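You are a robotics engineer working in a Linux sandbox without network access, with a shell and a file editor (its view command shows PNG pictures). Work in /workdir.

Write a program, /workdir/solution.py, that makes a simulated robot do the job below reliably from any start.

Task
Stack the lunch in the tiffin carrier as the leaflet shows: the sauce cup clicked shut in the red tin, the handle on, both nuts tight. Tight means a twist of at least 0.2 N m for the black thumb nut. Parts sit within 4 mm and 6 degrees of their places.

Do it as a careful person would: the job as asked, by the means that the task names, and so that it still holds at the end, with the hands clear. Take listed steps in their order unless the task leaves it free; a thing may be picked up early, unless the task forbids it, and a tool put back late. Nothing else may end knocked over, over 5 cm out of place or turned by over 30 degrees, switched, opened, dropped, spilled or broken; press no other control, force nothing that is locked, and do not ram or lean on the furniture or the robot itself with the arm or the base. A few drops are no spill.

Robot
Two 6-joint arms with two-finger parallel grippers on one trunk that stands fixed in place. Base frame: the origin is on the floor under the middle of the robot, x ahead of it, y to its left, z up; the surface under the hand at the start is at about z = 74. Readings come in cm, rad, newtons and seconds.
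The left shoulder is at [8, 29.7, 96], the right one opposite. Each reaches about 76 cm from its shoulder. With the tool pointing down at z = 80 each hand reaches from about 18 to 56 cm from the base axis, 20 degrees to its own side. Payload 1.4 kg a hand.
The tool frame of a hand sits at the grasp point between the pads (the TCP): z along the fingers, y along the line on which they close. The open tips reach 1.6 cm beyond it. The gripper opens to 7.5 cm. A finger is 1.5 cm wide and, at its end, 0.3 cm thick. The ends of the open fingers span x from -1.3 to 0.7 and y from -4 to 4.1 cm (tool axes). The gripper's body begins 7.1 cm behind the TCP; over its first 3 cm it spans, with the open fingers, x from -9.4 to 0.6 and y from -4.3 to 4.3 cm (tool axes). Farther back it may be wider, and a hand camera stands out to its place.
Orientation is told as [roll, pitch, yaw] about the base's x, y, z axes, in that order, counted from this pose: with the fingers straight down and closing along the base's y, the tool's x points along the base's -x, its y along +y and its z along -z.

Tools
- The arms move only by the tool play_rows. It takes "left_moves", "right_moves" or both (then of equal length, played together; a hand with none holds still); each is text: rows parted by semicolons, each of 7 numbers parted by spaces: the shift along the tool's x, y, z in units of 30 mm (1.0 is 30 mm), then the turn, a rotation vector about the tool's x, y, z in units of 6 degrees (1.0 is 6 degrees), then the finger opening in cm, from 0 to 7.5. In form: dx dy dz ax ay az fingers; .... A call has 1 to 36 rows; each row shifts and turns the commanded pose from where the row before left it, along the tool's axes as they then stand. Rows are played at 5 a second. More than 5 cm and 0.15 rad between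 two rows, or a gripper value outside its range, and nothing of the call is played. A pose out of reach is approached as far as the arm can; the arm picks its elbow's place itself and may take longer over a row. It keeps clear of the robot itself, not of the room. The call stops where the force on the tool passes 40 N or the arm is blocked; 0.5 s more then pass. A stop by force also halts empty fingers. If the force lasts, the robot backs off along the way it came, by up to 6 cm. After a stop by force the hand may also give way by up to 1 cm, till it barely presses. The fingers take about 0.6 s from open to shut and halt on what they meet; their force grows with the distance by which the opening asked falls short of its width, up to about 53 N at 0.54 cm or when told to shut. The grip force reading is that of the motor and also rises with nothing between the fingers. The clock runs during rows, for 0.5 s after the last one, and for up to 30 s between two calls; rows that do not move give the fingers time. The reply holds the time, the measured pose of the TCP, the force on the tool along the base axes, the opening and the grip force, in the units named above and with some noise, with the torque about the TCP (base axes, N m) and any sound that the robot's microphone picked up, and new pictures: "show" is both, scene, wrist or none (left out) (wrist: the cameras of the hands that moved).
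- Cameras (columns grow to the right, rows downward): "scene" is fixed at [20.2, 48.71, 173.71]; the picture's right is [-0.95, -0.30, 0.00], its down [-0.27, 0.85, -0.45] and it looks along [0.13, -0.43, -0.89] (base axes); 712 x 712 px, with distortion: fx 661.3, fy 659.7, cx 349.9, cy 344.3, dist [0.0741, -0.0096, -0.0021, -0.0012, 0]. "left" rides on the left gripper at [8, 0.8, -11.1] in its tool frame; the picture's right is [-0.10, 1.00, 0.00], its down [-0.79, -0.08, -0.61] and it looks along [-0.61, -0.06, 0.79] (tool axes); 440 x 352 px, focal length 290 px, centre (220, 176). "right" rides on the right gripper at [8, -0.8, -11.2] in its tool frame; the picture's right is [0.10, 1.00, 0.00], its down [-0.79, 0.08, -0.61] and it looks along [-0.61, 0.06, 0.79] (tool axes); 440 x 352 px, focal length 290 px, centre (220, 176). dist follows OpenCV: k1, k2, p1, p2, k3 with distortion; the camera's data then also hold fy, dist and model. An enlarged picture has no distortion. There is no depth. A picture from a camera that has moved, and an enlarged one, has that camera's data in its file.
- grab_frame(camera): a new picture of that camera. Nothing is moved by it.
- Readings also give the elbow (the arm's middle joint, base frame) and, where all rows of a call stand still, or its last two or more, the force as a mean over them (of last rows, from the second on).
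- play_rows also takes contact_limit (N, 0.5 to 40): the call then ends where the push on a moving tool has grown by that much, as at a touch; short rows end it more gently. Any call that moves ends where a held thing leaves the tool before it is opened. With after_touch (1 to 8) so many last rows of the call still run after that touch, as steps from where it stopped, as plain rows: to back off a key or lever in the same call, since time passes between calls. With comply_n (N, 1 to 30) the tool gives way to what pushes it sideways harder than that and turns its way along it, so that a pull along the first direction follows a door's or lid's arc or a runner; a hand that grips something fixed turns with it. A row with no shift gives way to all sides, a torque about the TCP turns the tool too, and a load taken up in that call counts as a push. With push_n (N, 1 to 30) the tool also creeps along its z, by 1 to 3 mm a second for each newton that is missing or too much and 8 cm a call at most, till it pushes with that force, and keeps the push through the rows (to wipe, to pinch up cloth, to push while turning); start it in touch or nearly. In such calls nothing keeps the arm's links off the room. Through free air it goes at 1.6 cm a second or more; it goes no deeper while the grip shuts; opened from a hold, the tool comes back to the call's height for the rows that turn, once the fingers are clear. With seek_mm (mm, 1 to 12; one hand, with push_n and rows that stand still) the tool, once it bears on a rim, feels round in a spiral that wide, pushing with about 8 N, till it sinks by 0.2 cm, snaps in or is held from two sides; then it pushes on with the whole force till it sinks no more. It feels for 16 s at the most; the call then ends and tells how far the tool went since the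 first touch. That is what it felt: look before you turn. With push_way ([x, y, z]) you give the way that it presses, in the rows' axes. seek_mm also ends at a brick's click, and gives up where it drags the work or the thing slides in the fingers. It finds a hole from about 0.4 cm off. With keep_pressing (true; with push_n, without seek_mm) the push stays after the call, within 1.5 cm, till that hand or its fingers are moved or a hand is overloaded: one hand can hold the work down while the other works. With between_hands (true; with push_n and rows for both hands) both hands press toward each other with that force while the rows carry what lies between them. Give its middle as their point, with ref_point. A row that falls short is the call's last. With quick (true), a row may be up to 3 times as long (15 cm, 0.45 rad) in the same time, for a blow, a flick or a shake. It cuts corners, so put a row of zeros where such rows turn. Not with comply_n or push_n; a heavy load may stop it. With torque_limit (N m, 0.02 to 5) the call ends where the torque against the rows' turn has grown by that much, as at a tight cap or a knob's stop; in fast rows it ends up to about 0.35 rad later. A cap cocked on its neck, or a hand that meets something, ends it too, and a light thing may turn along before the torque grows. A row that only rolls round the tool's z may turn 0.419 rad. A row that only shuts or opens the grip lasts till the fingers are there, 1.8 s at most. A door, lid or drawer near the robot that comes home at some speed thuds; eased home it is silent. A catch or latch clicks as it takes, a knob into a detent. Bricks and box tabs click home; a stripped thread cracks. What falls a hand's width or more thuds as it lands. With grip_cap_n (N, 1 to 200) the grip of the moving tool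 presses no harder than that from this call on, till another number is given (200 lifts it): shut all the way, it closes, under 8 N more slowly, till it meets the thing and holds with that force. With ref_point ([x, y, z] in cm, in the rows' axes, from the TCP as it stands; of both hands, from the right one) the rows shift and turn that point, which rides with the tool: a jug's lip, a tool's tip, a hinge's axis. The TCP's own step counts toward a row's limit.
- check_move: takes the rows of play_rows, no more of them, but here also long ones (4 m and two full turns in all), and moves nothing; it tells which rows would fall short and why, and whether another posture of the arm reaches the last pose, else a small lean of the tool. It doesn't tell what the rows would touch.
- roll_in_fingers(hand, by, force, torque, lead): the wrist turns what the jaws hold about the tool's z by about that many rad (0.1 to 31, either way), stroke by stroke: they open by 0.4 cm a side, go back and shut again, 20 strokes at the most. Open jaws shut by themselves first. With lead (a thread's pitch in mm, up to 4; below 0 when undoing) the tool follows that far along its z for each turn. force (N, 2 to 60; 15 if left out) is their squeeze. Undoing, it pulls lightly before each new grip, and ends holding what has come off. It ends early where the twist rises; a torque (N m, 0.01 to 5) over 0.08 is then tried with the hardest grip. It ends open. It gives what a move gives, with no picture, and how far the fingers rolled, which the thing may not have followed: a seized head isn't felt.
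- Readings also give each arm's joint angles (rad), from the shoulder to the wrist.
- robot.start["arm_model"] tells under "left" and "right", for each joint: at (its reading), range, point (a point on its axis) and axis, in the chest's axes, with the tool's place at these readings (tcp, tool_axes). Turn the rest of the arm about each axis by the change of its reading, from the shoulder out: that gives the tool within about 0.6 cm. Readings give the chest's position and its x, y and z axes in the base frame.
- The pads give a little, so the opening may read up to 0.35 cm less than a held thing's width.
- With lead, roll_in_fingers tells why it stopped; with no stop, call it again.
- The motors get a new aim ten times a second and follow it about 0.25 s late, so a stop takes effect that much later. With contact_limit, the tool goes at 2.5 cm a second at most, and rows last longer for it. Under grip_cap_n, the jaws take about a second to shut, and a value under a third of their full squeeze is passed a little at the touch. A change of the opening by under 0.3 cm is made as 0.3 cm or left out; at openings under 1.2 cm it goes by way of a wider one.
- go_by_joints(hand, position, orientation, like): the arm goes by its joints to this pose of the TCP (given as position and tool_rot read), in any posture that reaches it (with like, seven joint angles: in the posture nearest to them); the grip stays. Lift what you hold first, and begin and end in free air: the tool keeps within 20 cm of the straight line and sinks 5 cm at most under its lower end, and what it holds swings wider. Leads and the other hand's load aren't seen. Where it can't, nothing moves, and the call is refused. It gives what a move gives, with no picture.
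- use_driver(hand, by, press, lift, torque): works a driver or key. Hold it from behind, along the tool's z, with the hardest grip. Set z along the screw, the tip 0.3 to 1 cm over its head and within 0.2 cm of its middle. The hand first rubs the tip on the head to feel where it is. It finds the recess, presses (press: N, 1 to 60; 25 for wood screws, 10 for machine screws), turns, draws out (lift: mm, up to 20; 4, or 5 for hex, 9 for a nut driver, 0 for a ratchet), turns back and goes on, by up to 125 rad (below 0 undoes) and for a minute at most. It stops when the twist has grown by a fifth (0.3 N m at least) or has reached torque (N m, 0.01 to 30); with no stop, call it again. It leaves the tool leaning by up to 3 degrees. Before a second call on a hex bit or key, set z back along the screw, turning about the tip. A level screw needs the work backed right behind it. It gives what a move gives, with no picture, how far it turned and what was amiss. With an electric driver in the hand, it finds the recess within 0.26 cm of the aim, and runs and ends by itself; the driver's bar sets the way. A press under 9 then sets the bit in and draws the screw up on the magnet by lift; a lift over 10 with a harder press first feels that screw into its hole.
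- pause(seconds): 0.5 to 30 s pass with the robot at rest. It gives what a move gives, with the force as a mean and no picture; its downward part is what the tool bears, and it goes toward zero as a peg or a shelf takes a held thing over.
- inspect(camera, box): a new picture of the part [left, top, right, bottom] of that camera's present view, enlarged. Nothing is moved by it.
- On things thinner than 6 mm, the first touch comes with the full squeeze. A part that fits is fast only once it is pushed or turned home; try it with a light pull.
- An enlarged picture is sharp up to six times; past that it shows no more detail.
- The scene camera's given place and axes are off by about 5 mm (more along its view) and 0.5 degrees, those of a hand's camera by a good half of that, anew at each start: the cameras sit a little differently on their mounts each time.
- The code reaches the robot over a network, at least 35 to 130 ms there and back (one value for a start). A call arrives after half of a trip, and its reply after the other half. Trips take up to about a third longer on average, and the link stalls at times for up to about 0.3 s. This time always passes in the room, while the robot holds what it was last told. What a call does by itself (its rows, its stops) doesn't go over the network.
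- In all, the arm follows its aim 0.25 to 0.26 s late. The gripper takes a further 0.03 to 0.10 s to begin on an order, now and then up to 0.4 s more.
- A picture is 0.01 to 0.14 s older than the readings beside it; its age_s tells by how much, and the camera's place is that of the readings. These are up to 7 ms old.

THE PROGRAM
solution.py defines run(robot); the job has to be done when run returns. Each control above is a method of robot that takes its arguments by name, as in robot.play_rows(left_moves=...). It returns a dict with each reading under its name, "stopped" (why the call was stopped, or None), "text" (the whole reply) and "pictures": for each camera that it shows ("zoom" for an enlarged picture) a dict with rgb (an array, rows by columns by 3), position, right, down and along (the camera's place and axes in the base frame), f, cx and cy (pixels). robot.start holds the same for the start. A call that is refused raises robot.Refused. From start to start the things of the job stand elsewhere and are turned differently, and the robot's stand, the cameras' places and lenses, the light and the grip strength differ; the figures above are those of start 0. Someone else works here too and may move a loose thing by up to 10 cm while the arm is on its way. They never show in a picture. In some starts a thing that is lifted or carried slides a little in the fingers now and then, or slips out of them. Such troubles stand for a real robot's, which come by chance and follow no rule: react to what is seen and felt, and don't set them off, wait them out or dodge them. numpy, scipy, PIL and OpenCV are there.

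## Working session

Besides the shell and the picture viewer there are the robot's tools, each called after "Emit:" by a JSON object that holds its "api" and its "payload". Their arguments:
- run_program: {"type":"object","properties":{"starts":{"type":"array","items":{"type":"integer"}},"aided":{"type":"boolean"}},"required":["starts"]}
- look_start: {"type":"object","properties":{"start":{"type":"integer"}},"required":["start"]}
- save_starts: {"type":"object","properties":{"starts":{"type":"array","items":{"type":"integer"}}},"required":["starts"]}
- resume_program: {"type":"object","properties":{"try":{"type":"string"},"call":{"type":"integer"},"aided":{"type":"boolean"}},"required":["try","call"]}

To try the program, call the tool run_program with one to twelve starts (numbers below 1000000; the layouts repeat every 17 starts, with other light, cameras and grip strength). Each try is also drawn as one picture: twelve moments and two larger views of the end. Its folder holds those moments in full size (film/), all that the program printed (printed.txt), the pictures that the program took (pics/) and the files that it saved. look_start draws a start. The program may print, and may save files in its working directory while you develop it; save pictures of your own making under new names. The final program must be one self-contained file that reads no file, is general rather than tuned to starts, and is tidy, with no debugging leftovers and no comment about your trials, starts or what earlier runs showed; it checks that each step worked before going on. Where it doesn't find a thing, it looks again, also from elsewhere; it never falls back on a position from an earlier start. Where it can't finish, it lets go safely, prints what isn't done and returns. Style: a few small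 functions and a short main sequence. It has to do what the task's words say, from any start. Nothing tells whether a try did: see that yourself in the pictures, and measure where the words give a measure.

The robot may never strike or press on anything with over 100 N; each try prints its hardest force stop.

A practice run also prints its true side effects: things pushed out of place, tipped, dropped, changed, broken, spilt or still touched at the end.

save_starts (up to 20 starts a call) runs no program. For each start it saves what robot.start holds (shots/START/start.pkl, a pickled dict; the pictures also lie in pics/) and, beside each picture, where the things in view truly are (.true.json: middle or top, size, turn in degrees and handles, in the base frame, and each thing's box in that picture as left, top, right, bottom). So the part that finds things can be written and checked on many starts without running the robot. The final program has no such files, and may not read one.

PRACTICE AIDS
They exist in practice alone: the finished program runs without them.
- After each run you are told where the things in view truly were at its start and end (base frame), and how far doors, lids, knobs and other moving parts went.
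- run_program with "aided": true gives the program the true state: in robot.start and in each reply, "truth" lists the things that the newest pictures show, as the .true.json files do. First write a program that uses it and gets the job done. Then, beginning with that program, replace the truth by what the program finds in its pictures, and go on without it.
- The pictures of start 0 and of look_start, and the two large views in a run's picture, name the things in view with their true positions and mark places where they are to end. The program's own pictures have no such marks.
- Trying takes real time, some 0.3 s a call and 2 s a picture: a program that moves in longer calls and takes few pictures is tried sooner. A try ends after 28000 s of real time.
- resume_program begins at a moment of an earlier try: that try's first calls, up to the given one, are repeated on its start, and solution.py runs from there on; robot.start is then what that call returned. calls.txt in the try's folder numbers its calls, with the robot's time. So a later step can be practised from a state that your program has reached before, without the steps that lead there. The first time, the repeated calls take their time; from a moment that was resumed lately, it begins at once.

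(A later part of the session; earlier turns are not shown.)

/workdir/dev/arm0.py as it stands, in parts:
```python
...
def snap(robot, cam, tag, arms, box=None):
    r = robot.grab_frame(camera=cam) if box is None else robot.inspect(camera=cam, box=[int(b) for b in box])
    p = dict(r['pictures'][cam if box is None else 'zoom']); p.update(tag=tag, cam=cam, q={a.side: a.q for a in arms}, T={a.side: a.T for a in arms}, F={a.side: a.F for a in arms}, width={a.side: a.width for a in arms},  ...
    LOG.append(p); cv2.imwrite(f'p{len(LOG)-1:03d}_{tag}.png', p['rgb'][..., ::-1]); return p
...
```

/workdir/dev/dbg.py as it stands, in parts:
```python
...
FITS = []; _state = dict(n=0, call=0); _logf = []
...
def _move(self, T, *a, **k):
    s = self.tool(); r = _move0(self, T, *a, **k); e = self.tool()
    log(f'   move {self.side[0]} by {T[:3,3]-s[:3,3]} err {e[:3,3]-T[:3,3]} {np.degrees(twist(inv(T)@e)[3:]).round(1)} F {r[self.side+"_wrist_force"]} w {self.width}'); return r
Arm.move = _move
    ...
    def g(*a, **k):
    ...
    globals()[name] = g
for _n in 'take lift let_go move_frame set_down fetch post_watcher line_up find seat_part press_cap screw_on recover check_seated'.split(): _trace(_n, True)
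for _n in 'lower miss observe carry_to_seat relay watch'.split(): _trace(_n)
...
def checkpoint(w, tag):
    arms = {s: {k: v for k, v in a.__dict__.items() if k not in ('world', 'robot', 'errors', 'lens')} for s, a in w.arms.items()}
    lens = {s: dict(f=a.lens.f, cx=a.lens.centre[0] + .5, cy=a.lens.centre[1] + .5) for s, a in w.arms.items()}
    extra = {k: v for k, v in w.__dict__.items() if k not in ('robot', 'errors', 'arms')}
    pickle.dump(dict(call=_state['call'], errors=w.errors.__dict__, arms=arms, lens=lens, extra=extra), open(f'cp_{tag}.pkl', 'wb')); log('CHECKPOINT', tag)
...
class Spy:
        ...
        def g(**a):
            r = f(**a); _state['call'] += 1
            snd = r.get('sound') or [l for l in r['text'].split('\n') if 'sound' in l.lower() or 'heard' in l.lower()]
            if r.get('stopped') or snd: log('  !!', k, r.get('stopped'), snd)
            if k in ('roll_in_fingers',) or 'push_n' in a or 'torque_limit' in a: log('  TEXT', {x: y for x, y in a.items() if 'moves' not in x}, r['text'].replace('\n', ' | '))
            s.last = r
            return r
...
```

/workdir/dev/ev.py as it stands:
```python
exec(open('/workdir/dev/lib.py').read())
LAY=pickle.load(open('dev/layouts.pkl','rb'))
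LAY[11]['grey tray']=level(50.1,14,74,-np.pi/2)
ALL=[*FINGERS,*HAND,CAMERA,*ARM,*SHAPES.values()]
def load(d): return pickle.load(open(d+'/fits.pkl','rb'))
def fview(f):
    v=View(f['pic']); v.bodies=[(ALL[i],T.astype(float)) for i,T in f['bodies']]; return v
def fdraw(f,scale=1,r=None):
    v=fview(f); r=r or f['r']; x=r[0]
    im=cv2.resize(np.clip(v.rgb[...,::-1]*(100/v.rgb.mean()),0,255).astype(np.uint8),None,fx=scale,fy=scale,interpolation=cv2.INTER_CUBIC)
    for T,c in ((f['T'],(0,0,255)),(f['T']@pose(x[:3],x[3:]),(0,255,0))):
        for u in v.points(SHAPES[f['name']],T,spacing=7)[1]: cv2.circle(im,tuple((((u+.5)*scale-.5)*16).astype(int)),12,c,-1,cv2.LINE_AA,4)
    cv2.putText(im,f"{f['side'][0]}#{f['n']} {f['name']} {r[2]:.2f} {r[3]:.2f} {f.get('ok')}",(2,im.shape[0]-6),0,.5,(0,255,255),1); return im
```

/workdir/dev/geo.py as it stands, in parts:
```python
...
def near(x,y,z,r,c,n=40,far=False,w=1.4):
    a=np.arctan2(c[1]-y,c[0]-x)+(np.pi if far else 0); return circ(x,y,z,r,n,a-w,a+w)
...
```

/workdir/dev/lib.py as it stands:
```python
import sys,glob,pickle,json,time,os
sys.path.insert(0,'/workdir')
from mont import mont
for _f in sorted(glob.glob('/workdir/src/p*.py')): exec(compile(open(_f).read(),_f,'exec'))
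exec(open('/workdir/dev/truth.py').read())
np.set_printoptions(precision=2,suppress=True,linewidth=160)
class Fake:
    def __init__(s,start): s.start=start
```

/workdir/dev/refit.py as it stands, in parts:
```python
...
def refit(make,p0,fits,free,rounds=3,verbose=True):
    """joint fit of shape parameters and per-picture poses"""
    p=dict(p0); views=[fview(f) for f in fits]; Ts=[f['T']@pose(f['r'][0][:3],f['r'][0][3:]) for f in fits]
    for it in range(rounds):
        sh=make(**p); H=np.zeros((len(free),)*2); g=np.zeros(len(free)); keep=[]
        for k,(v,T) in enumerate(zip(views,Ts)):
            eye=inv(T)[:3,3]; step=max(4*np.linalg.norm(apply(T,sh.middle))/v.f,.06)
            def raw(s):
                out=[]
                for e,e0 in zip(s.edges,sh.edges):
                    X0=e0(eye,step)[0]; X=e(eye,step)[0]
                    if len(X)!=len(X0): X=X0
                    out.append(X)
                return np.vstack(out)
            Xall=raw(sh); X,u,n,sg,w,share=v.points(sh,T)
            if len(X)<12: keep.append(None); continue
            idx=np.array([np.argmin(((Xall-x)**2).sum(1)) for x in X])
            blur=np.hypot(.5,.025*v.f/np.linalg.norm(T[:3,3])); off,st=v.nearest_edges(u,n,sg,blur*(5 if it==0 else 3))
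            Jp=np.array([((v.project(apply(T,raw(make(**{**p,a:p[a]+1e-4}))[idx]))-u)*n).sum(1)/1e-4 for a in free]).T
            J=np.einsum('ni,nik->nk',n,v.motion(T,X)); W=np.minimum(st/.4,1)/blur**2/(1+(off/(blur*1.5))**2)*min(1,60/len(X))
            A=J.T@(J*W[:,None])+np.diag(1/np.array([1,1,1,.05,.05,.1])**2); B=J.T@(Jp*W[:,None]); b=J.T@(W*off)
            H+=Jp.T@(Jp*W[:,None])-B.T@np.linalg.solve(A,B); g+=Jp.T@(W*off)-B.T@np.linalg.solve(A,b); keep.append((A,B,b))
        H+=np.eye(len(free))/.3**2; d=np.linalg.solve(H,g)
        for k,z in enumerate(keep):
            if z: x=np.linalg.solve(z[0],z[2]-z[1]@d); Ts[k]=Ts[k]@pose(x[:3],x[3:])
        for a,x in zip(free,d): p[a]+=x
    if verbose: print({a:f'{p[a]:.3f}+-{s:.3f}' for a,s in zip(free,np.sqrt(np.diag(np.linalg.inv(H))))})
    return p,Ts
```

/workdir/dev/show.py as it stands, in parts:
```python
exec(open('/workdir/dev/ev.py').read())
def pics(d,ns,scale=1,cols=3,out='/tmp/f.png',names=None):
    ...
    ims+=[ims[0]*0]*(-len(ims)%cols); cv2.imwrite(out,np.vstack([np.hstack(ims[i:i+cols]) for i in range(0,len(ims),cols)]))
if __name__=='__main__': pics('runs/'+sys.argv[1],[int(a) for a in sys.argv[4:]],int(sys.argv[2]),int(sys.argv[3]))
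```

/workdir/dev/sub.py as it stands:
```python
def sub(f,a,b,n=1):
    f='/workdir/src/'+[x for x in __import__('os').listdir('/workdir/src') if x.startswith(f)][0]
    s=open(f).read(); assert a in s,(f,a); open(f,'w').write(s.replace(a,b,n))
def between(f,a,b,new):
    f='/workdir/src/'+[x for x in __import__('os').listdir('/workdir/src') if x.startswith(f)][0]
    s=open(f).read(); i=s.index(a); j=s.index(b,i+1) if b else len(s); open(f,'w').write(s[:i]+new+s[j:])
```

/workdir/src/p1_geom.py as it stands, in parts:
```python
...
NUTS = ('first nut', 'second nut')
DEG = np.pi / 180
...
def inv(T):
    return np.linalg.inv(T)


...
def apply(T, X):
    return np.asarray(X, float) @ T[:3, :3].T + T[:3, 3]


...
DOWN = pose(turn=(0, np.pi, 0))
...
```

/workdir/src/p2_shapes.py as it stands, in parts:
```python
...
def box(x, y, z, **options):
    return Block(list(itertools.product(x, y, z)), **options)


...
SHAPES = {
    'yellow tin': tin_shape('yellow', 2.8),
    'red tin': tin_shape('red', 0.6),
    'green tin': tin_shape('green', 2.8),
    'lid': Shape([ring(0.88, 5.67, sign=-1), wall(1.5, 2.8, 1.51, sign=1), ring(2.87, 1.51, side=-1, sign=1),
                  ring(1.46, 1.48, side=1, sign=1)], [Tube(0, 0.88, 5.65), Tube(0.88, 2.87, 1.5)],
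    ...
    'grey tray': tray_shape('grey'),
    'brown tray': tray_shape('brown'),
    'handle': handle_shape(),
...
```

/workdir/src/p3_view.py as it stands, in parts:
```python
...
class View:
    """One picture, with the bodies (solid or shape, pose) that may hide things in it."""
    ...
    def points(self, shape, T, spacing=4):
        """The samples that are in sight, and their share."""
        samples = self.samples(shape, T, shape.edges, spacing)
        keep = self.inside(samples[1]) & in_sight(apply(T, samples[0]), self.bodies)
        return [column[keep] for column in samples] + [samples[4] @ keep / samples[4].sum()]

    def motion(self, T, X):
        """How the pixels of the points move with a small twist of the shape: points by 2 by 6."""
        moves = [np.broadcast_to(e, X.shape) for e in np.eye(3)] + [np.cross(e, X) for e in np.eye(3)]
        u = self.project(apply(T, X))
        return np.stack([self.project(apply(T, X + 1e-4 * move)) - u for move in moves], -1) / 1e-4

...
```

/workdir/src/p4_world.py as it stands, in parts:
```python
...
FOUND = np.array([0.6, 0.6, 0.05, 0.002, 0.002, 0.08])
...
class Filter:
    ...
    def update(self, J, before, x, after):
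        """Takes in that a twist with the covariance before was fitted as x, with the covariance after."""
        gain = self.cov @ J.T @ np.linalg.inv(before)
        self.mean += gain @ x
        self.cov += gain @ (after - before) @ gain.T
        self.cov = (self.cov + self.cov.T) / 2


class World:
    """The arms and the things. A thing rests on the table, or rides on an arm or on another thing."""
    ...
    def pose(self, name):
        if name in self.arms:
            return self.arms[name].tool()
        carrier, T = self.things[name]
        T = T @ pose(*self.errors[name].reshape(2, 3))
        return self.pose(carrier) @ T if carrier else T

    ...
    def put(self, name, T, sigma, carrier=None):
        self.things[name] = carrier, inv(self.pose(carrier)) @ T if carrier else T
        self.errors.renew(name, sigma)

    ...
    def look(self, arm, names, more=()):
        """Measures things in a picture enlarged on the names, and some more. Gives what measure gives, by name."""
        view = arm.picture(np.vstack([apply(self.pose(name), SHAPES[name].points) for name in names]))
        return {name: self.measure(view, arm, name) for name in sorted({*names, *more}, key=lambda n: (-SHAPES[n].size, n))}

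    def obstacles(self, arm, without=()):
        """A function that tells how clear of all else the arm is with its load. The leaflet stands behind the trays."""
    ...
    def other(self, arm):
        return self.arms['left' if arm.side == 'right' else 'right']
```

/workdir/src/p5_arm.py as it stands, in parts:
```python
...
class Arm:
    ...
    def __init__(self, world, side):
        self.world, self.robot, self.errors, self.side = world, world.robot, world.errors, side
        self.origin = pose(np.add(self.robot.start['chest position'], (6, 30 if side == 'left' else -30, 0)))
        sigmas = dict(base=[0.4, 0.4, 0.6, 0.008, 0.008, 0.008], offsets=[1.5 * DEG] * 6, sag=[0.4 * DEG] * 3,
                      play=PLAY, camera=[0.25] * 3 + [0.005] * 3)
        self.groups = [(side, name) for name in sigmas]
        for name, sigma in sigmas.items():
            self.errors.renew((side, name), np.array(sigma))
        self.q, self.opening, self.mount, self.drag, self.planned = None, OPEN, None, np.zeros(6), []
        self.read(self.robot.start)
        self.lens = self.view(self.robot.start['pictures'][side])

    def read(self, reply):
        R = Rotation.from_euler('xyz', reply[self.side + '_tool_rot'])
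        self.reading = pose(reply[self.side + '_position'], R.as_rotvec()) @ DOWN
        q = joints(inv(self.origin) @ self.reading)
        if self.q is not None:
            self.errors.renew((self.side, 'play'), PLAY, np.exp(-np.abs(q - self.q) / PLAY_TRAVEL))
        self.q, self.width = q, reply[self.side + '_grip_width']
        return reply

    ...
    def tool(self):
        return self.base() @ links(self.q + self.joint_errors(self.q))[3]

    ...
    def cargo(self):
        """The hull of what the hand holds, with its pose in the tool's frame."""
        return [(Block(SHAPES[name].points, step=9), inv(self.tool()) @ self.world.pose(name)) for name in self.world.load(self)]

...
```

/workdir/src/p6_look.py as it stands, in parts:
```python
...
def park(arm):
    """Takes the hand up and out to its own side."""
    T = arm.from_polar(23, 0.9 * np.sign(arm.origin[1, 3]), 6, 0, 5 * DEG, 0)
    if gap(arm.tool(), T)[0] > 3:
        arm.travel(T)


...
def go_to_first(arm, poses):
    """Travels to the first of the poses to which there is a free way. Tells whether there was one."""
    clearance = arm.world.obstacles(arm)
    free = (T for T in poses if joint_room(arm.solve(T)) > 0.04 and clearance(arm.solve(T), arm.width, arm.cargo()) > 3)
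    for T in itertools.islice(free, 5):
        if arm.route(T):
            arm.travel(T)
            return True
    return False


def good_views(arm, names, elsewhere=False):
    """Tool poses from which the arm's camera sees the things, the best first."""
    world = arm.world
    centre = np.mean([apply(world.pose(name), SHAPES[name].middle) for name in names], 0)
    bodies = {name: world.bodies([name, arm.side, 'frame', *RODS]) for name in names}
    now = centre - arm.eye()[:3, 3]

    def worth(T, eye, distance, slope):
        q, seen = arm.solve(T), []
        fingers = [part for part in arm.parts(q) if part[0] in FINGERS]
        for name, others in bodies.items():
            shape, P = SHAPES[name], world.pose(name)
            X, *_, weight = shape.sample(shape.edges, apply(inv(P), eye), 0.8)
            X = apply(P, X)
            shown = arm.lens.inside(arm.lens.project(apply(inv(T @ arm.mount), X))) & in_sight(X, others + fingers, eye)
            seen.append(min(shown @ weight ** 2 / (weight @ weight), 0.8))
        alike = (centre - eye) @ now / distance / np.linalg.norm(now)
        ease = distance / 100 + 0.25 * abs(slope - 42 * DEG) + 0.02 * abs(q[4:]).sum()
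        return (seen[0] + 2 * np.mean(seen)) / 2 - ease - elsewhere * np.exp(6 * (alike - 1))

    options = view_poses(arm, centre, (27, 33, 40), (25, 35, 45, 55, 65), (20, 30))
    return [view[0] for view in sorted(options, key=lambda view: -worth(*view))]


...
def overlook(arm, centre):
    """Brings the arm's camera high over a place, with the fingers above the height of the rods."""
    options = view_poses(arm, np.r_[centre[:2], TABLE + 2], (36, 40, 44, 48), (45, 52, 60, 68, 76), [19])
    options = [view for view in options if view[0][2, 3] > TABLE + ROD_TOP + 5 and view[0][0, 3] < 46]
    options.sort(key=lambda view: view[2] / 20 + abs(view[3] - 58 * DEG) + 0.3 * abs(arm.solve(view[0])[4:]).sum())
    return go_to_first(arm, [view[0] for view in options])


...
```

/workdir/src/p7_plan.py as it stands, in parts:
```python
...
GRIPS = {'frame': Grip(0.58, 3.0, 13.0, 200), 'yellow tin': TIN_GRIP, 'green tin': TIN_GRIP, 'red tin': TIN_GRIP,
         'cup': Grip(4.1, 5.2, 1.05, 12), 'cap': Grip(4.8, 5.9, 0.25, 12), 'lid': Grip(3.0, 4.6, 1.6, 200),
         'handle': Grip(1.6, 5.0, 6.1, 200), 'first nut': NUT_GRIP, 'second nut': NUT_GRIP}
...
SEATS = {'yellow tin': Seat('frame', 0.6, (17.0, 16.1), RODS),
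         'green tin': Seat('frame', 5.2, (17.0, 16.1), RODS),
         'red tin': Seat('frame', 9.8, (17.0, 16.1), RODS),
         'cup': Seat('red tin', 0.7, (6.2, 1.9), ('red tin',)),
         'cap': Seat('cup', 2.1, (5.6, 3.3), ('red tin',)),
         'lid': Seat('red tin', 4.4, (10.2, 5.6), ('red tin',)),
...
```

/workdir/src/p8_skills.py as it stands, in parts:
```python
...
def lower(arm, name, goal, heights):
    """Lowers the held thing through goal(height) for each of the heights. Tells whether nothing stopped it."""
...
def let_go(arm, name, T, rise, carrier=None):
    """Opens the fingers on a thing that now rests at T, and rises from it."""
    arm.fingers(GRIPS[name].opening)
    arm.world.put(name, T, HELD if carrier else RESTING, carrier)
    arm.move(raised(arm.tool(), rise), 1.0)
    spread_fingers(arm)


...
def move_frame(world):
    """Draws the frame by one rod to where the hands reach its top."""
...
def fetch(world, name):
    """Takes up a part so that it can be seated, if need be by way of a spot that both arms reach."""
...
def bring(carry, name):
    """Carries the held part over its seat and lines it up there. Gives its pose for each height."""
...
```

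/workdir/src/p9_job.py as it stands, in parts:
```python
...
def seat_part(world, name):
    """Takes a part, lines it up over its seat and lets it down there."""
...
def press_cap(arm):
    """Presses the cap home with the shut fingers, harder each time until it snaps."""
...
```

```bash
cd /workdir; python3 - <<'E'
exec(open('/workdir/dev/sub.py').read())
sub('p6',"(27, 33, 40), (25, 35, 45, 55, 65), (20, 30))","(27, 33, 39, 45, 51), (25, 35, 45, 55, 65), (20, 30))")
sub('p6',"arm.width, arm.cargo()) > 3)","arm.width, load) > 1.5)")
sub('p6',"    clearance = arm.world.obstacles(arm)\n    free","    clearance, load = arm.world.obstacles(arm), arm.cargo()\n    free")
E
cat > dev/sim.py <<'E'
"""offline kinematic simulator: ideal motion, ideal fits"""
exec(open('/workdir/dev/ev.py').read())
class SimRobot:
    class Refused(Exception): pass
    def __init__(s,k):
        s.start=pickle.load(open(f'shots/{k}/start.pkl','rb')); s.T={}; s.w={}; s.mount={}; s.clock=0
        for d in ('left','right'):
            s.T[d]=pose(s.start[d+'_position'],Rotation.from_euler('xyz',s.start[d+'_tool_rot']).as_rotvec())@DOWN; s.w[d]=7.5; p=s.start['pictures'][d]
            s.mount[d]=inv(s.T[d])@pose(p['position'],Rotation.from_matrix(np.c_[p['right'],p['down'],p['along']]).as_rotvec())
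    def reply(s):
        r=dict(stopped=None,text='heard: snap. twist rose')
        for d in s.T: r.update({d+'_position':s.T[d][:3,3],d+'_tool_rot':Rotation.from_matrix((s.T[d]@DOWN)[:3,:3]).as_euler('xyz'),d+'_grip_width':s.w[d],d+'_wrist_force':[0,0,0],d+'_torque':[0,0,0]})
        return r
    def play_rows(s,**a):
        for d in s.T:
            for row in a.get(d+'_moves','').split(';') if d+'_moves' in a else ():
                v=np.array(row.split(),float); st=np.linalg.norm(v[:3])*3,np.linalg.norm(v[3:6])*6*DEG
                if st[0]>5 or st[1]>(.419 if np.abs(v[:5]).max()<1e-3 else .15): print('ROW TOO LONG',st)
                s.T[d]=s.T[d]@pose(v[:3]*3,v[3:6]*6*DEG); s.clock+=.2
                if v[6]==0 and s.w[d]>0:
                    w=s.world; tip=apply(w.arms[d].tool(),(0,0,.7)); near=lambda n:np.linalg.norm(apply(w.pose(n),SHAPES[n].points)-tip,axis=1).min()
                    if not w.load(w.arms[d]):
                        n=min([n for n in w.things if n in GRIPS],key=lambda n:near(n)-GRIPS[n].width/2); s.w[d]=GRIPS[n].width if near(n)<GRIPS[n].width/2+.8 else 0
                else: s.w[d]=v[6] if v[6] else s.w[d]
        s.clock+=.7; return s.reply()
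    def roll_in_fingers(s,**a): return s.reply()
    def pause(s,**a): return s.reply()
    def pic(s,d,box=(0,0,440,352)):
        C=s.T[d]@s.mount[d]; k=min(440/(box[2]-box[0]),9)
        return dict(rgb=BLANK,position=C[:3,3],right=C[:3,0],down=C[:3,1],along=C[:3,2],f=290*k,cx=(220-box[0])*k,cy=(176-box[1])*k)
    def grab_frame(s,camera): return dict(pictures={camera:s.pic(camera)} if camera!='scene' else {},text='')
    def inspect(s,camera,box): return dict(pictures=dict(zoom=s.pic(camera,box)),text='')
BLANK=np.ones((352,440,3),np.uint8)
def _init(self,p): self.rgb,self.f,self.centre,self.size,self.bodies=p['rgb'],p['f'],np.array([p['cx'],p['cy']])-.5,np.array([440,352]),[]
View.__init__=_init
def _ideal(self,shape,T,S):
    X,u,normal,sign,weight,share=self.points(shape,T)
    if len(X)<12: return np.zeros(6),S,0.,0.
    blur=np.hypot(.5,.025*self.f/np.linalg.norm(T[:3,3])); J=np.einsum('ni,nik->nk',normal,self.motion(T,X)); w=.7*weight*min(1,40/len(X))/blur**2
    return np.zeros(6),np.linalg.inv(np.linalg.inv(S)+J.T@(J*w[:,None])),1.,share
View.fit=_ideal
exec(open('/workdir/dev/dbg.py').read())
def _survey(w):
    for a in w.arms.values(): park(a)
    for n,T in LAY[w.layout].items(): w.put(n,T,FOUND)
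    for side,tray in (('right','brown tray'),('left','grey tray'),('right','frame')):
        a=w.arms[side]; park(w.other(a)); overlook(a,w.pose(tray)[:3,3]); w.look(a,list(w.things))
survey=_survey
def mk(k):
    r=SimRobot(k); w=World(Spy(r)); r.world=w; w.layout=k; _logf.clear(); FITS.clear(); _state.update(n=0,call=0); return w
if __name__=='__main__':
  for k in map(int,sys.argv[1:]):
    w=mk(k); t=time.time(); msg='ok'
    try:
        survey(w); move_frame(w)
        for n in SEATS:
            if n in NUTS and 'screw_on' in globals(): screw_on(w,n)
            elif n in NUTS:
                c=fetch(w,n); g=bring(c,n); lower(c.arm,n,g,[-.3]); let_go(c.arm,n,g(-.3),2,'frame')
            else:
                a=seat_part(w,n)
                if n=='cap': press_cap(a)
    except Trouble as e: msg=str(e); os.chdir('/tmp'); checkpoint(w,f'sim{k}'); os.chdir('/workdir')
    open(f'/tmp/sim{k}.txt','w').write('\n'.join(_logf)); out=[]
    for l in _logf:
        if '> fetch' in l: out.append(l.split()[3][:3]+':')
        if 'doubt' in l: out.append('%d'%(100*float(l.split()[-1])))
        if '> post_w' in l: out.append('w')
        if 'relay' in l: out.append('R')
    print(k,msg,' '.join(out).replace(': ',':'),'calls',_state['call'],'t',round(time.time()-t),flush=True)
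E
cat > dev/sims.sh <<'E'
#!/bin/bash
export OMP_NUM_THREADS=1; cd /workdir; A=(); B=(); i=0
for k in ${@:-$(seq 0 16)}; do if ((i++%2)); then B+=($k); else A+=($k); fi; done
python3 dev/sim.py ${A[@]} > /tmp/o1 2>&1 & python3 dev/sim.py ${B[@]} > /tmp/o2 2>&1; wait; cat /tmp/o1 /tmp/o2 | sort -n
E
chmod +x dev/sims.sh; dev/sims.sh 0 6 9 11
```

```text
0 the yellow tin could not be lined up yel:w 12 w 9 w 8 8 8 7 7 7 7 7 calls 126 t 8
6 the yellow tin could not be lined up yel:w 17 w 6 6 6 5 5 5 5 5 5 calls 120 t 7
9 the yellow tin could not be lined up yel:w 12 w 8 7 7 7 6 6 6 6 6 calls 125 t 6
11 the yellow tin could not be lined up yel:w 11 w 7 7 7 6 6 6 6 6 6 calls 126 t 14
```

```bash
cd /workdir && ls && wc -l src/*.py dev/*.py && cat build.sh && cat src/p1_geom.py src/p2_shapes.py
```

```text
build.sh
dev
mont.py
pics
runs
shots
solution.py
src
start0
   110 src/p1_geom.py
   193 src/p2_shapes.py
   181 src/p3_view.py
   185 src/p4_world.py
   176 src/p5_arm.py
   111 src/p6_look.py
   139 src/p7_plan.py
   183 src/p8_skills.py
    51 src/p9_job.py
    37 dev/arm0.py
    49 dev/cal.py
    98 dev/dbg.py
    13 dev/ev.py
    34 dev/exp1.py
    25 dev/exp2.py
    18 dev/exp3.py
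    36 dev/exp4.py
    16 dev/exp5.py
     6 dev/exp6.py
    18 dev/exp7.py
    17 dev/exp8.py
    11 dev/exp9.py
    67 dev/geo.py
    37 dev/kin.py
     8 dev/lib.py
    13 dev/plot.py
    30 dev/refit.py
    14 dev/show.py
    70 dev/sim.py
     6 dev/sub.py
    38 dev/t_geo.py
    19 dev/t_plan.py
    14 dev/t_start.py
    17 dev/t_sweep.py
    15 dev/truth.py
   142 dev/vis.py
  2197 total
#!/bin/bash
cat /workdir/src/p*.py "$@" > /workdir/solution.py
"""Stacks the lunch in the tiffin carrier. Lengths are in cm, angles in rad, forces in N.

Wire models of the things are fitted to the hand cameras' pictures. A Kalman filter folds the fits
into one estimate of where the things are and how far the arms' readings are off.
"""
import itertools
from collections import namedtuple
from contextlib import contextmanager

import cv2
import numpy as np
from scipy.spatial import ConvexHull
from scipy.spatial.transform import Rotation

TABLE = 74.0
TRAY_FLOOR, TRAY_HALF = 0.4, 14.5
ROD, ROD_TOP = 7.0, 19.2
TRAYS = ('grey tray', 'brown tray')
RODS = ('first rod', 'second rod')
NUTS = ('first nut', 'second nut')
DEG = np.pi / 180

Grip = namedtuple('Grip', 'width opening tips force')
Seat = namedtuple('Seat', 'base height stations marks')


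class Trouble(Exception):
    """A step did not work."""


# ---------------------------------------------------------------- poses and kinematics

def pose(place=(0, 0, 0), turn=(0, 0, 0)):
    T = np.eye(4)
    T[:3, :3], T[:3, 3] = cv2.Rodrigues(np.array(turn, float))[0], place
    return T


def inv(T):
    return np.linalg.inv(T)


def twist(T):
    return np.r_[T[:3, 3], Rotation.from_matrix(T[:3, :3]).as_rotvec()]


def apply(T, X):
    return np.asarray(X, float) @ T[:3, :3].T + T[:3, 3]


def wrap(angle):
    return (angle + np.pi) % (2 * np.pi) - np.pi


def level(x, y, z, yaw=0.0):
    return pose((x, y, z), (0, 0, yaw))


def yaw_of(T):
    return np.arctan2(T[1, 0], T[0, 0])


def raised(T, height):
    return pose((0, 0, height)) @ T


def gap(A, B):
    """The distance and the angle between two poses."""
    d = twist(inv(A) @ B)
    return np.linalg.norm(d[:3]), np.linalg.norm(d[3:])


DOWN = pose(turn=(0, np.pi, 0))


def tool_pose(place, yaw=0.0, tilt=0.0, lean=0.0):
    """Fingers down; a tilt above 0 points them away from the camera's side."""
    return level(*place, yaw) @ pose(turn=(0, -tilt, 0)) @ pose(turn=(lean, 0, 0)) @ DOWN


UPPER_ARM, FOREARM, BEND = 26.4, np.hypot(6, 24.5), np.arctan2(6, 24.5)
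TOOL = pose((4.4, 0, 16.63))
LIMITS = np.array([[-1.9, 1.9], [-1.53, 2.06], [BEND, 3.05], [-1.53, 1.53], [-1.53, 1.53], [-2.06, 2.06]])


def links(q):
    """The poses of upper arm, forearm, wrist and tool in the arm's own base frame."""
    upper = level(0, 0, 0, q[0]) @ pose((2, 0, 0), (0, q[1], 0))
    fore = upper @ pose((0, 0, UPPER_ARM), (0, q[2], 0))
    wrist = fore @ pose((-6, 0, 24.5), (0, q[3], 0))
    return upper, fore, wrist, wrist @ pose((0, 0, 7.4), (q[4], 0, 0)) @ level(0, 0, 0, q[5]) @ TOOL


def joints(T):
    """The joint angles for a tool pose in the arm's own base frame; out of reach, the elbow is straight."""
    x, y, z = apply(T, -TOOL[:3, 3])
    heading = np.arctan2(y, x)
    R = level(0, 0, 0, -heading)[:3, :3] @ T[:3, :3]
    pitch = np.arctan2(R[0, 2], R[2, 2]) % (2 * np.pi)
    out, up = np.hypot(x, y) - 2 - 7.4 * np.sin(pitch), z - 7.4 * np.cos(pitch)
    elbow = np.arccos(np.clip((out ** 2 + up ** 2 - UPPER_ARM ** 2 - FOREARM ** 2) / (2 * UPPER_ARM * FOREARM), -1, 1))
    shoulder = np.arctan2(out, up) - np.arctan2(FOREARM * np.sin(elbow), UPPER_ARM + FOREARM * np.cos(elbow))
    return np.array([heading, shoulder, elbow + BEND, pitch - shoulder - elbow - BEND,
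                     -np.arcsin(np.clip(R[1, 2], -1, 1)), np.arctan2(R[1, 0], R[1, 1])])


def joint_room(q):
    """How far the joints are from their limits; a nearly straight elbow counts as a limit."""
    return np.min(np.minimum(q - LIMITS[:, 0], LIMITS[:, 1] - q) - [0, 0, 0.2, 0, 0, 0])


# ---------------------------------------------------------------- models of the things and of the robot
# An edge is a function of the eye's place and a spacing. It gives points, their tangents, the outward
# direction, a sign (1: brighter outside, -1: darker outside, 0: either) and a weight.

def ring(z, r, x=0.0, side=0, sign=0, span=1.45, keep=None, weight=1.0):
    """A level circle; side 1 is its half toward the eye, -1 its far half."""
    def sample(eye, step):
        half = span if side else np.pi
        n = max(int(2 * half * r / step), 10)
        a = np.arctan2(eye[1], eye[0] - x) + np.pi * (side < 0) + half * (2 * (np.arange(n) + 0.5) / n - 1)
        if keep:
            a = a[keep(r * np.cos(a) + x, r * np.sin(a))]
        out = np.c_[np.cos(a), np.sin(a), 0 * a]
        return out * r + [x, 0, z], np.c_[-out[:, 1], out[:, 0], 0 * a], out, sign, weight
    return sample


def line(a, b, weight=1.0):
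    a, b = np.array(a, float), np.array(b, float)

    def sample(eye, step):
        n = max(int(np.linalg.norm(b - a) / step), 3)
        along = np.tile((b - a) / np.linalg.norm(b - a), (n, 1))
        return a + np.outer((np.arange(n) + 0.5) / n, b - a), along, along, 0, weight
    return sample


def outline(a, b, r, sign=0, weight=1.0):
    """The two sides of a cylinder with the axis a-b, as they show from the eye."""
    def sample(eye, step):
        X, along = line(a, b)(eye, step)[:2]
        toward = eye - a - along[0] * ((eye - a) @ along[0])
        c = min(r / np.linalg.norm(toward), 1.0)
        toward /= np.linalg.norm(toward)
        out = np.repeat([c * toward + s * np.sqrt(1 - c * c) * np.cross(along[0], toward) for s in (1, -1)], len(X), 0)
        return np.vstack([X, X]) + r * out, np.vstack([along, along]), out, sign, weight * (c < 1)
    return sample


def wall(z0, z1, r, x=0.0, **options):
    return outline([x, 0, z0], [x, 0, z1], r, **options)


def spread(a, b, step):
    return np.linspace(a, b, int(np.linalg.norm(np.subtract(b, a)) / step) + 2)


def ball_round(points):
    middle = (points.min(0) + points.max(0)) / 2
    return middle, np.linalg.norm(points - middle, axis=1).max() + 0.5


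class Tube:
    """An upright cylinder, hollow if it has an inner radius."""

    def __init__(self, z0, z1, outer, inner=-1.0, x=0.0):
        self.z, self.outer, self.inner, self.x = np.array([z0, z1]), outer, inner, x
        circles = [(z, outer) for z in spread(z0, z1, 0.8)] + [(z1, r) for r in spread(max(inner, 0), outer, 0.8)]
        self.points = np.vstack([ring(z, r, x)(np.ones(3), 0.5)[0] for z, r in circles])

    def hides(self, X, eye):
        d = eye - X
        t = np.sort(((self.z + [0.03, -0.03])[:, None] - X[:, 2]) / (d[:, 2] + 1e-9), 0).clip(0, 1)
        p, d = X[:, :2] - [self.x, 0], d[:, :2]
        nearest = np.clip(-(p * d).sum(1) / ((d * d).sum(1) + 1e-9), *t)
        first, last, least = (np.linalg.norm(p + d * s[:, None], axis=1) for s in (*t, nearest))
        return (t[1] > t[0]) & (least < self.outer - 0.03) & (np.maximum(first, last) > self.inner + 0.03)


class Block:
    """The convex hull of some corners; its shadow in a picture is taken wider by the halo."""

    def __init__(self, corners, halo=-0.03, step=0.5):
        hull = ConvexHull(corners)
        self.planes, self.halo = np.unique(hull.equations.round(5), axis=0), halo
        sides = {tuple(sorted(pair)) for face in hull.simplices for pair in itertools.combinations(face, 2)}
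        self.points = np.vstack([spread(hull.points[a], hull.points[b], step) for a, b in sides])
        self.middle, self.size = ball_round(self.points)

    def heights(self, X):
        return X @ self.planes[:, :3].T + self.planes[:, 3]

    def hides(self, X, eye):
        a, b = self.heights(X) - self.halo, self.heights(eye) - self.halo
        t = a / (a - b + 1e-12)
        return np.where(a > 0, np.where(b > 0, 2, t), 0).max(1) < np.where((b > 0) & (a <= 0), t, 1).min(1)


def box(x, y, z, **options):
    return Block(list(itertools.product(x, y, z)), **options)


class Shape:
    """Edges to fit, solids that hide and obstruct, and painted lines as (edge, colour).

    The period is the turn after which it looks the same (0: round); the error is that of its measures.
    """

    def __init__(self, edges, solids, paint, period=0.0, error=0.02):
        self.edges, self.solids, self.paint, self.period, self.error = edges, solids, paint, period, error
        self.points = np.vstack([solid.points for solid in solids])
        self.middle, self.size = ball_round(self.points)
        self.radius, self.height = np.hypot(*self.points.T[:2]).max(), self.points[:, 2].max()

    def hides(self, X, eye):
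        return np.any([solid.hides(X, eye) for solid in self.solids], 0)

    def sample(self, edges, eye, step):
        parts = [edge(eye, step) for edge in edges]
        columns = [np.vstack([p[i] for p in parts]) for i in range(3)]
        columns += [np.concatenate([np.full(len(p[0]), p[i], float) for p in parts]) for i in (3, 4)]
        keep = ~self.hides(columns[0], eye) & (columns[4] > 0)
        return [column[keep] for column in columns]


def tin_shape(colour, filling):
    edges = [ring(5, 5.2, side=1, sign=-1), ring(4.79, 5.2, side=-1, sign=-1), ring(4.79, 5.5, side=1, sign=1),
             ring(5, 5.5, side=-1, sign=1), wall(0.6, 4.6, 5.5), ring(0.42, 5.5, side=1, weight=0.5)]
    solids = [Tube(0.4, 5, 5.5, 5.2), Tube(0, filling, 5.2)]
    for x in (-ROD, ROD):
        free = dict(keep=lambda a, b: np.abs(a) > 6.4)
        edges += [ring(4.66, 0.41, x, weight=2), ring(4.66, 1.15, x, weight=1.5, **free), ring(3.42, 1.15, x, 1, **free)]
        solids += [Tube(3.42, 4.66, 1.15, 0.41, x)]
    return Shape(edges, solids, [(ring(2.8, 5.5, side=1, span=0.8), colour)], np.pi)


def frame_shape():
    free = dict(keep=lambda a, b: np.abs(b) > 1.3)
    edges, solids = [ring(0.58, 5.8, **free), ring(0.03, 5.8, side=1, weight=0.5, **free)], [Tube(0, 0.58, 5.8)]
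    for s in (-1, 1):
        edges += [wall(1.0, ROD_TOP - 0.3, 0.295, s * ROD), ring(ROD_TOP, 0.17, s * ROD, side=-1, span=1.0)]
        edges += [line([s * 8.26, -1.1, 0.56], [s * 8.26, 1.1, 0.56])]
        edges += [line([s * 5.8, y, 0.56], [s * 8.2, y, 0.56]) for y in (-1.2, 1.2)]
        solids += [Tube(0, ROD_TOP - 0.1, 0.3, x=s * ROD), box((s * 5.7, s * 8.26), (-1.2, 1.2), (0, 0.56))]
    return Shape(edges, solids, [(ring(0.6, 4), 'grey')], np.pi)


def handle_shape():
    edges = [outline([-2.1, 0, 7.4], [2.1, 0, 7.4], 0.8)] + [line([-5.9, y, 3.48], [5.9, y, 3.48]) for y in (-0.8, 0.8)]
    grip = [(x, 0.8 * np.cos(a), 7.4 + 0.8 * np.sin(a)) for x in (-2.2, 2.2) for a in np.arange(8) * np.pi / 4]
    solids = [box((-6.2, 6.2), (-0.8, 0.8), (3.05, 3.5)), Block(grip)]
    for s in (-1, 1):
        x = s * ROD
        edges += [ring(3.5, 0.41, x, weight=2), ring(3.5, 1.0, x, keep=lambda a, b: np.abs(a) > 6.3, weight=1.5),
                  wall(0.2, 3.0, 1.0, x), ring(0, 1.0, x, side=1, weight=0.5)]
        solids += [Tube(0, 3.5, 1.0, 0.41, x), Tube(3.5, 7.6, 0.3, x=s * 2.7)]
    return Shape(edges, solids, [(line([-1.7, 0, 8.2], [1.7, 0, 8.2]), 'brown')], np.pi)


def tray_shape(colour):
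    edges, solids = [], []
    for k in range(4):
        T = level(0, 0, 0, k * np.pi / 2)
        edges += [line(*apply(T, [(14.42, y, 1.35) for y in (-12.5, 12.5)]))]
        solids += [Block(apply(T, list(itertools.product((13.9, 14.5), (-14.5, 14.5), (0, 1.4)))), -0.2, 0.7)]
    return Shape(edges, solids, [(ring(TRAY_FLOOR, 12), colour)], np.pi / 2, 0.15)


NUT = Shape([ring(1.7, 1.1, side=-1, sign=1, span=0.9), wall(0.1, 1.3, 1.3, sign=1), ring(0.03, 1.3, side=1, sign=1)],
            [Tube(0, 1.4, 1.3), Tube(0, 1.7, 1.1)], [(ring(1.7, 0.7), 'black')])
ROD_END = Shape([wall(-3, -0.3, 0.295), ring(0, 0.17, side=-1, span=1.0)], [Tube(-3, -0.1, 0.1)], [])
SHAPES = {
    'yellow tin': tin_shape('yellow', 2.8),
    'red tin': tin_shape('red', 0.6),
    'green tin': tin_shape('green', 2.8),
    'lid': Shape([ring(0.88, 5.67, sign=-1), wall(1.5, 2.8, 1.51, sign=1), ring(2.87, 1.51, side=-1, sign=1),
                  ring(1.46, 1.48, side=1, sign=1)], [Tube(0, 0.88, 5.65), Tube(0.88, 2.87, 1.5)],
                 [(ring(1.0, 4.2), 'cream'), (ring(2.9, 0.8), 'black')], error=0.04),
    'frame': frame_shape(),
    'grey tray': tray_shape('grey'),
    'brown tray': tray_shape('brown'),
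    'handle': handle_shape(),
    'cap': Shape([ring(1.03, 2.38, side=-1), wall(0.1, 0.95, 2.4), ring(0.03, 2.4, side=1)], [Tube(0, 1.0, 2.38)],
                 [(ring(1.1, 1.5), 'blue')]),
    'cup': Shape([ring(2.8, 2.03, side=-1, sign=-1), ring(2.8, 1.84, side=1, sign=1), wall(0.3, 2.6, 2.05, sign=-1),
                  ring(0.08, 2.03, side=1, sign=-1)], [Tube(0, 2.8, 2.03, 1.84), Tube(0, 1.9, 2)],
                 [(ring(2.4, 0.6), 'sauce')]),
    'first nut': NUT,
    'second nut': NUT,
    'first rod': ROD_END,
    'second rod': ROD_END,
}

ROBOT_PART = dict(halo=0.3, step=1.5)
FINGERS = [Block([(x, s * y, z) for z, xs, ys in ((1.6, (-0.75, 0.7), (0, 0.3)), (-2, (-3.7, 0.7), (0, 0.9)),
                                                  (-6.6, (-9.4, 0.7), (0, 2.4))) for x in xs for y in ys], **ROBOT_PART)
           for s in (-1, 1)]
HAND = [box((-9.5, 1.1), (-4.8, 4.8), (-11, -6.6), **ROBOT_PART), box((-7.5, -1.3), (-3.1, 3.1), (-20, -11), **ROBOT_PART)]
CAMERA = box((0, 10.8), (-2.2, 2.2), (-13.8, -10.4), **ROBOT_PART)
ARM = [box((-4.5, 4.5), (-4.5, 4.5), (0, 30), **ROBOT_PART), box((-10, -1), (-4, 4), (-4, 28), **ROBOT_PART),
       box((-9.5, 3.5), (-3.6, 3.6), (-3.5, 11), **ROBOT_PART)]
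```

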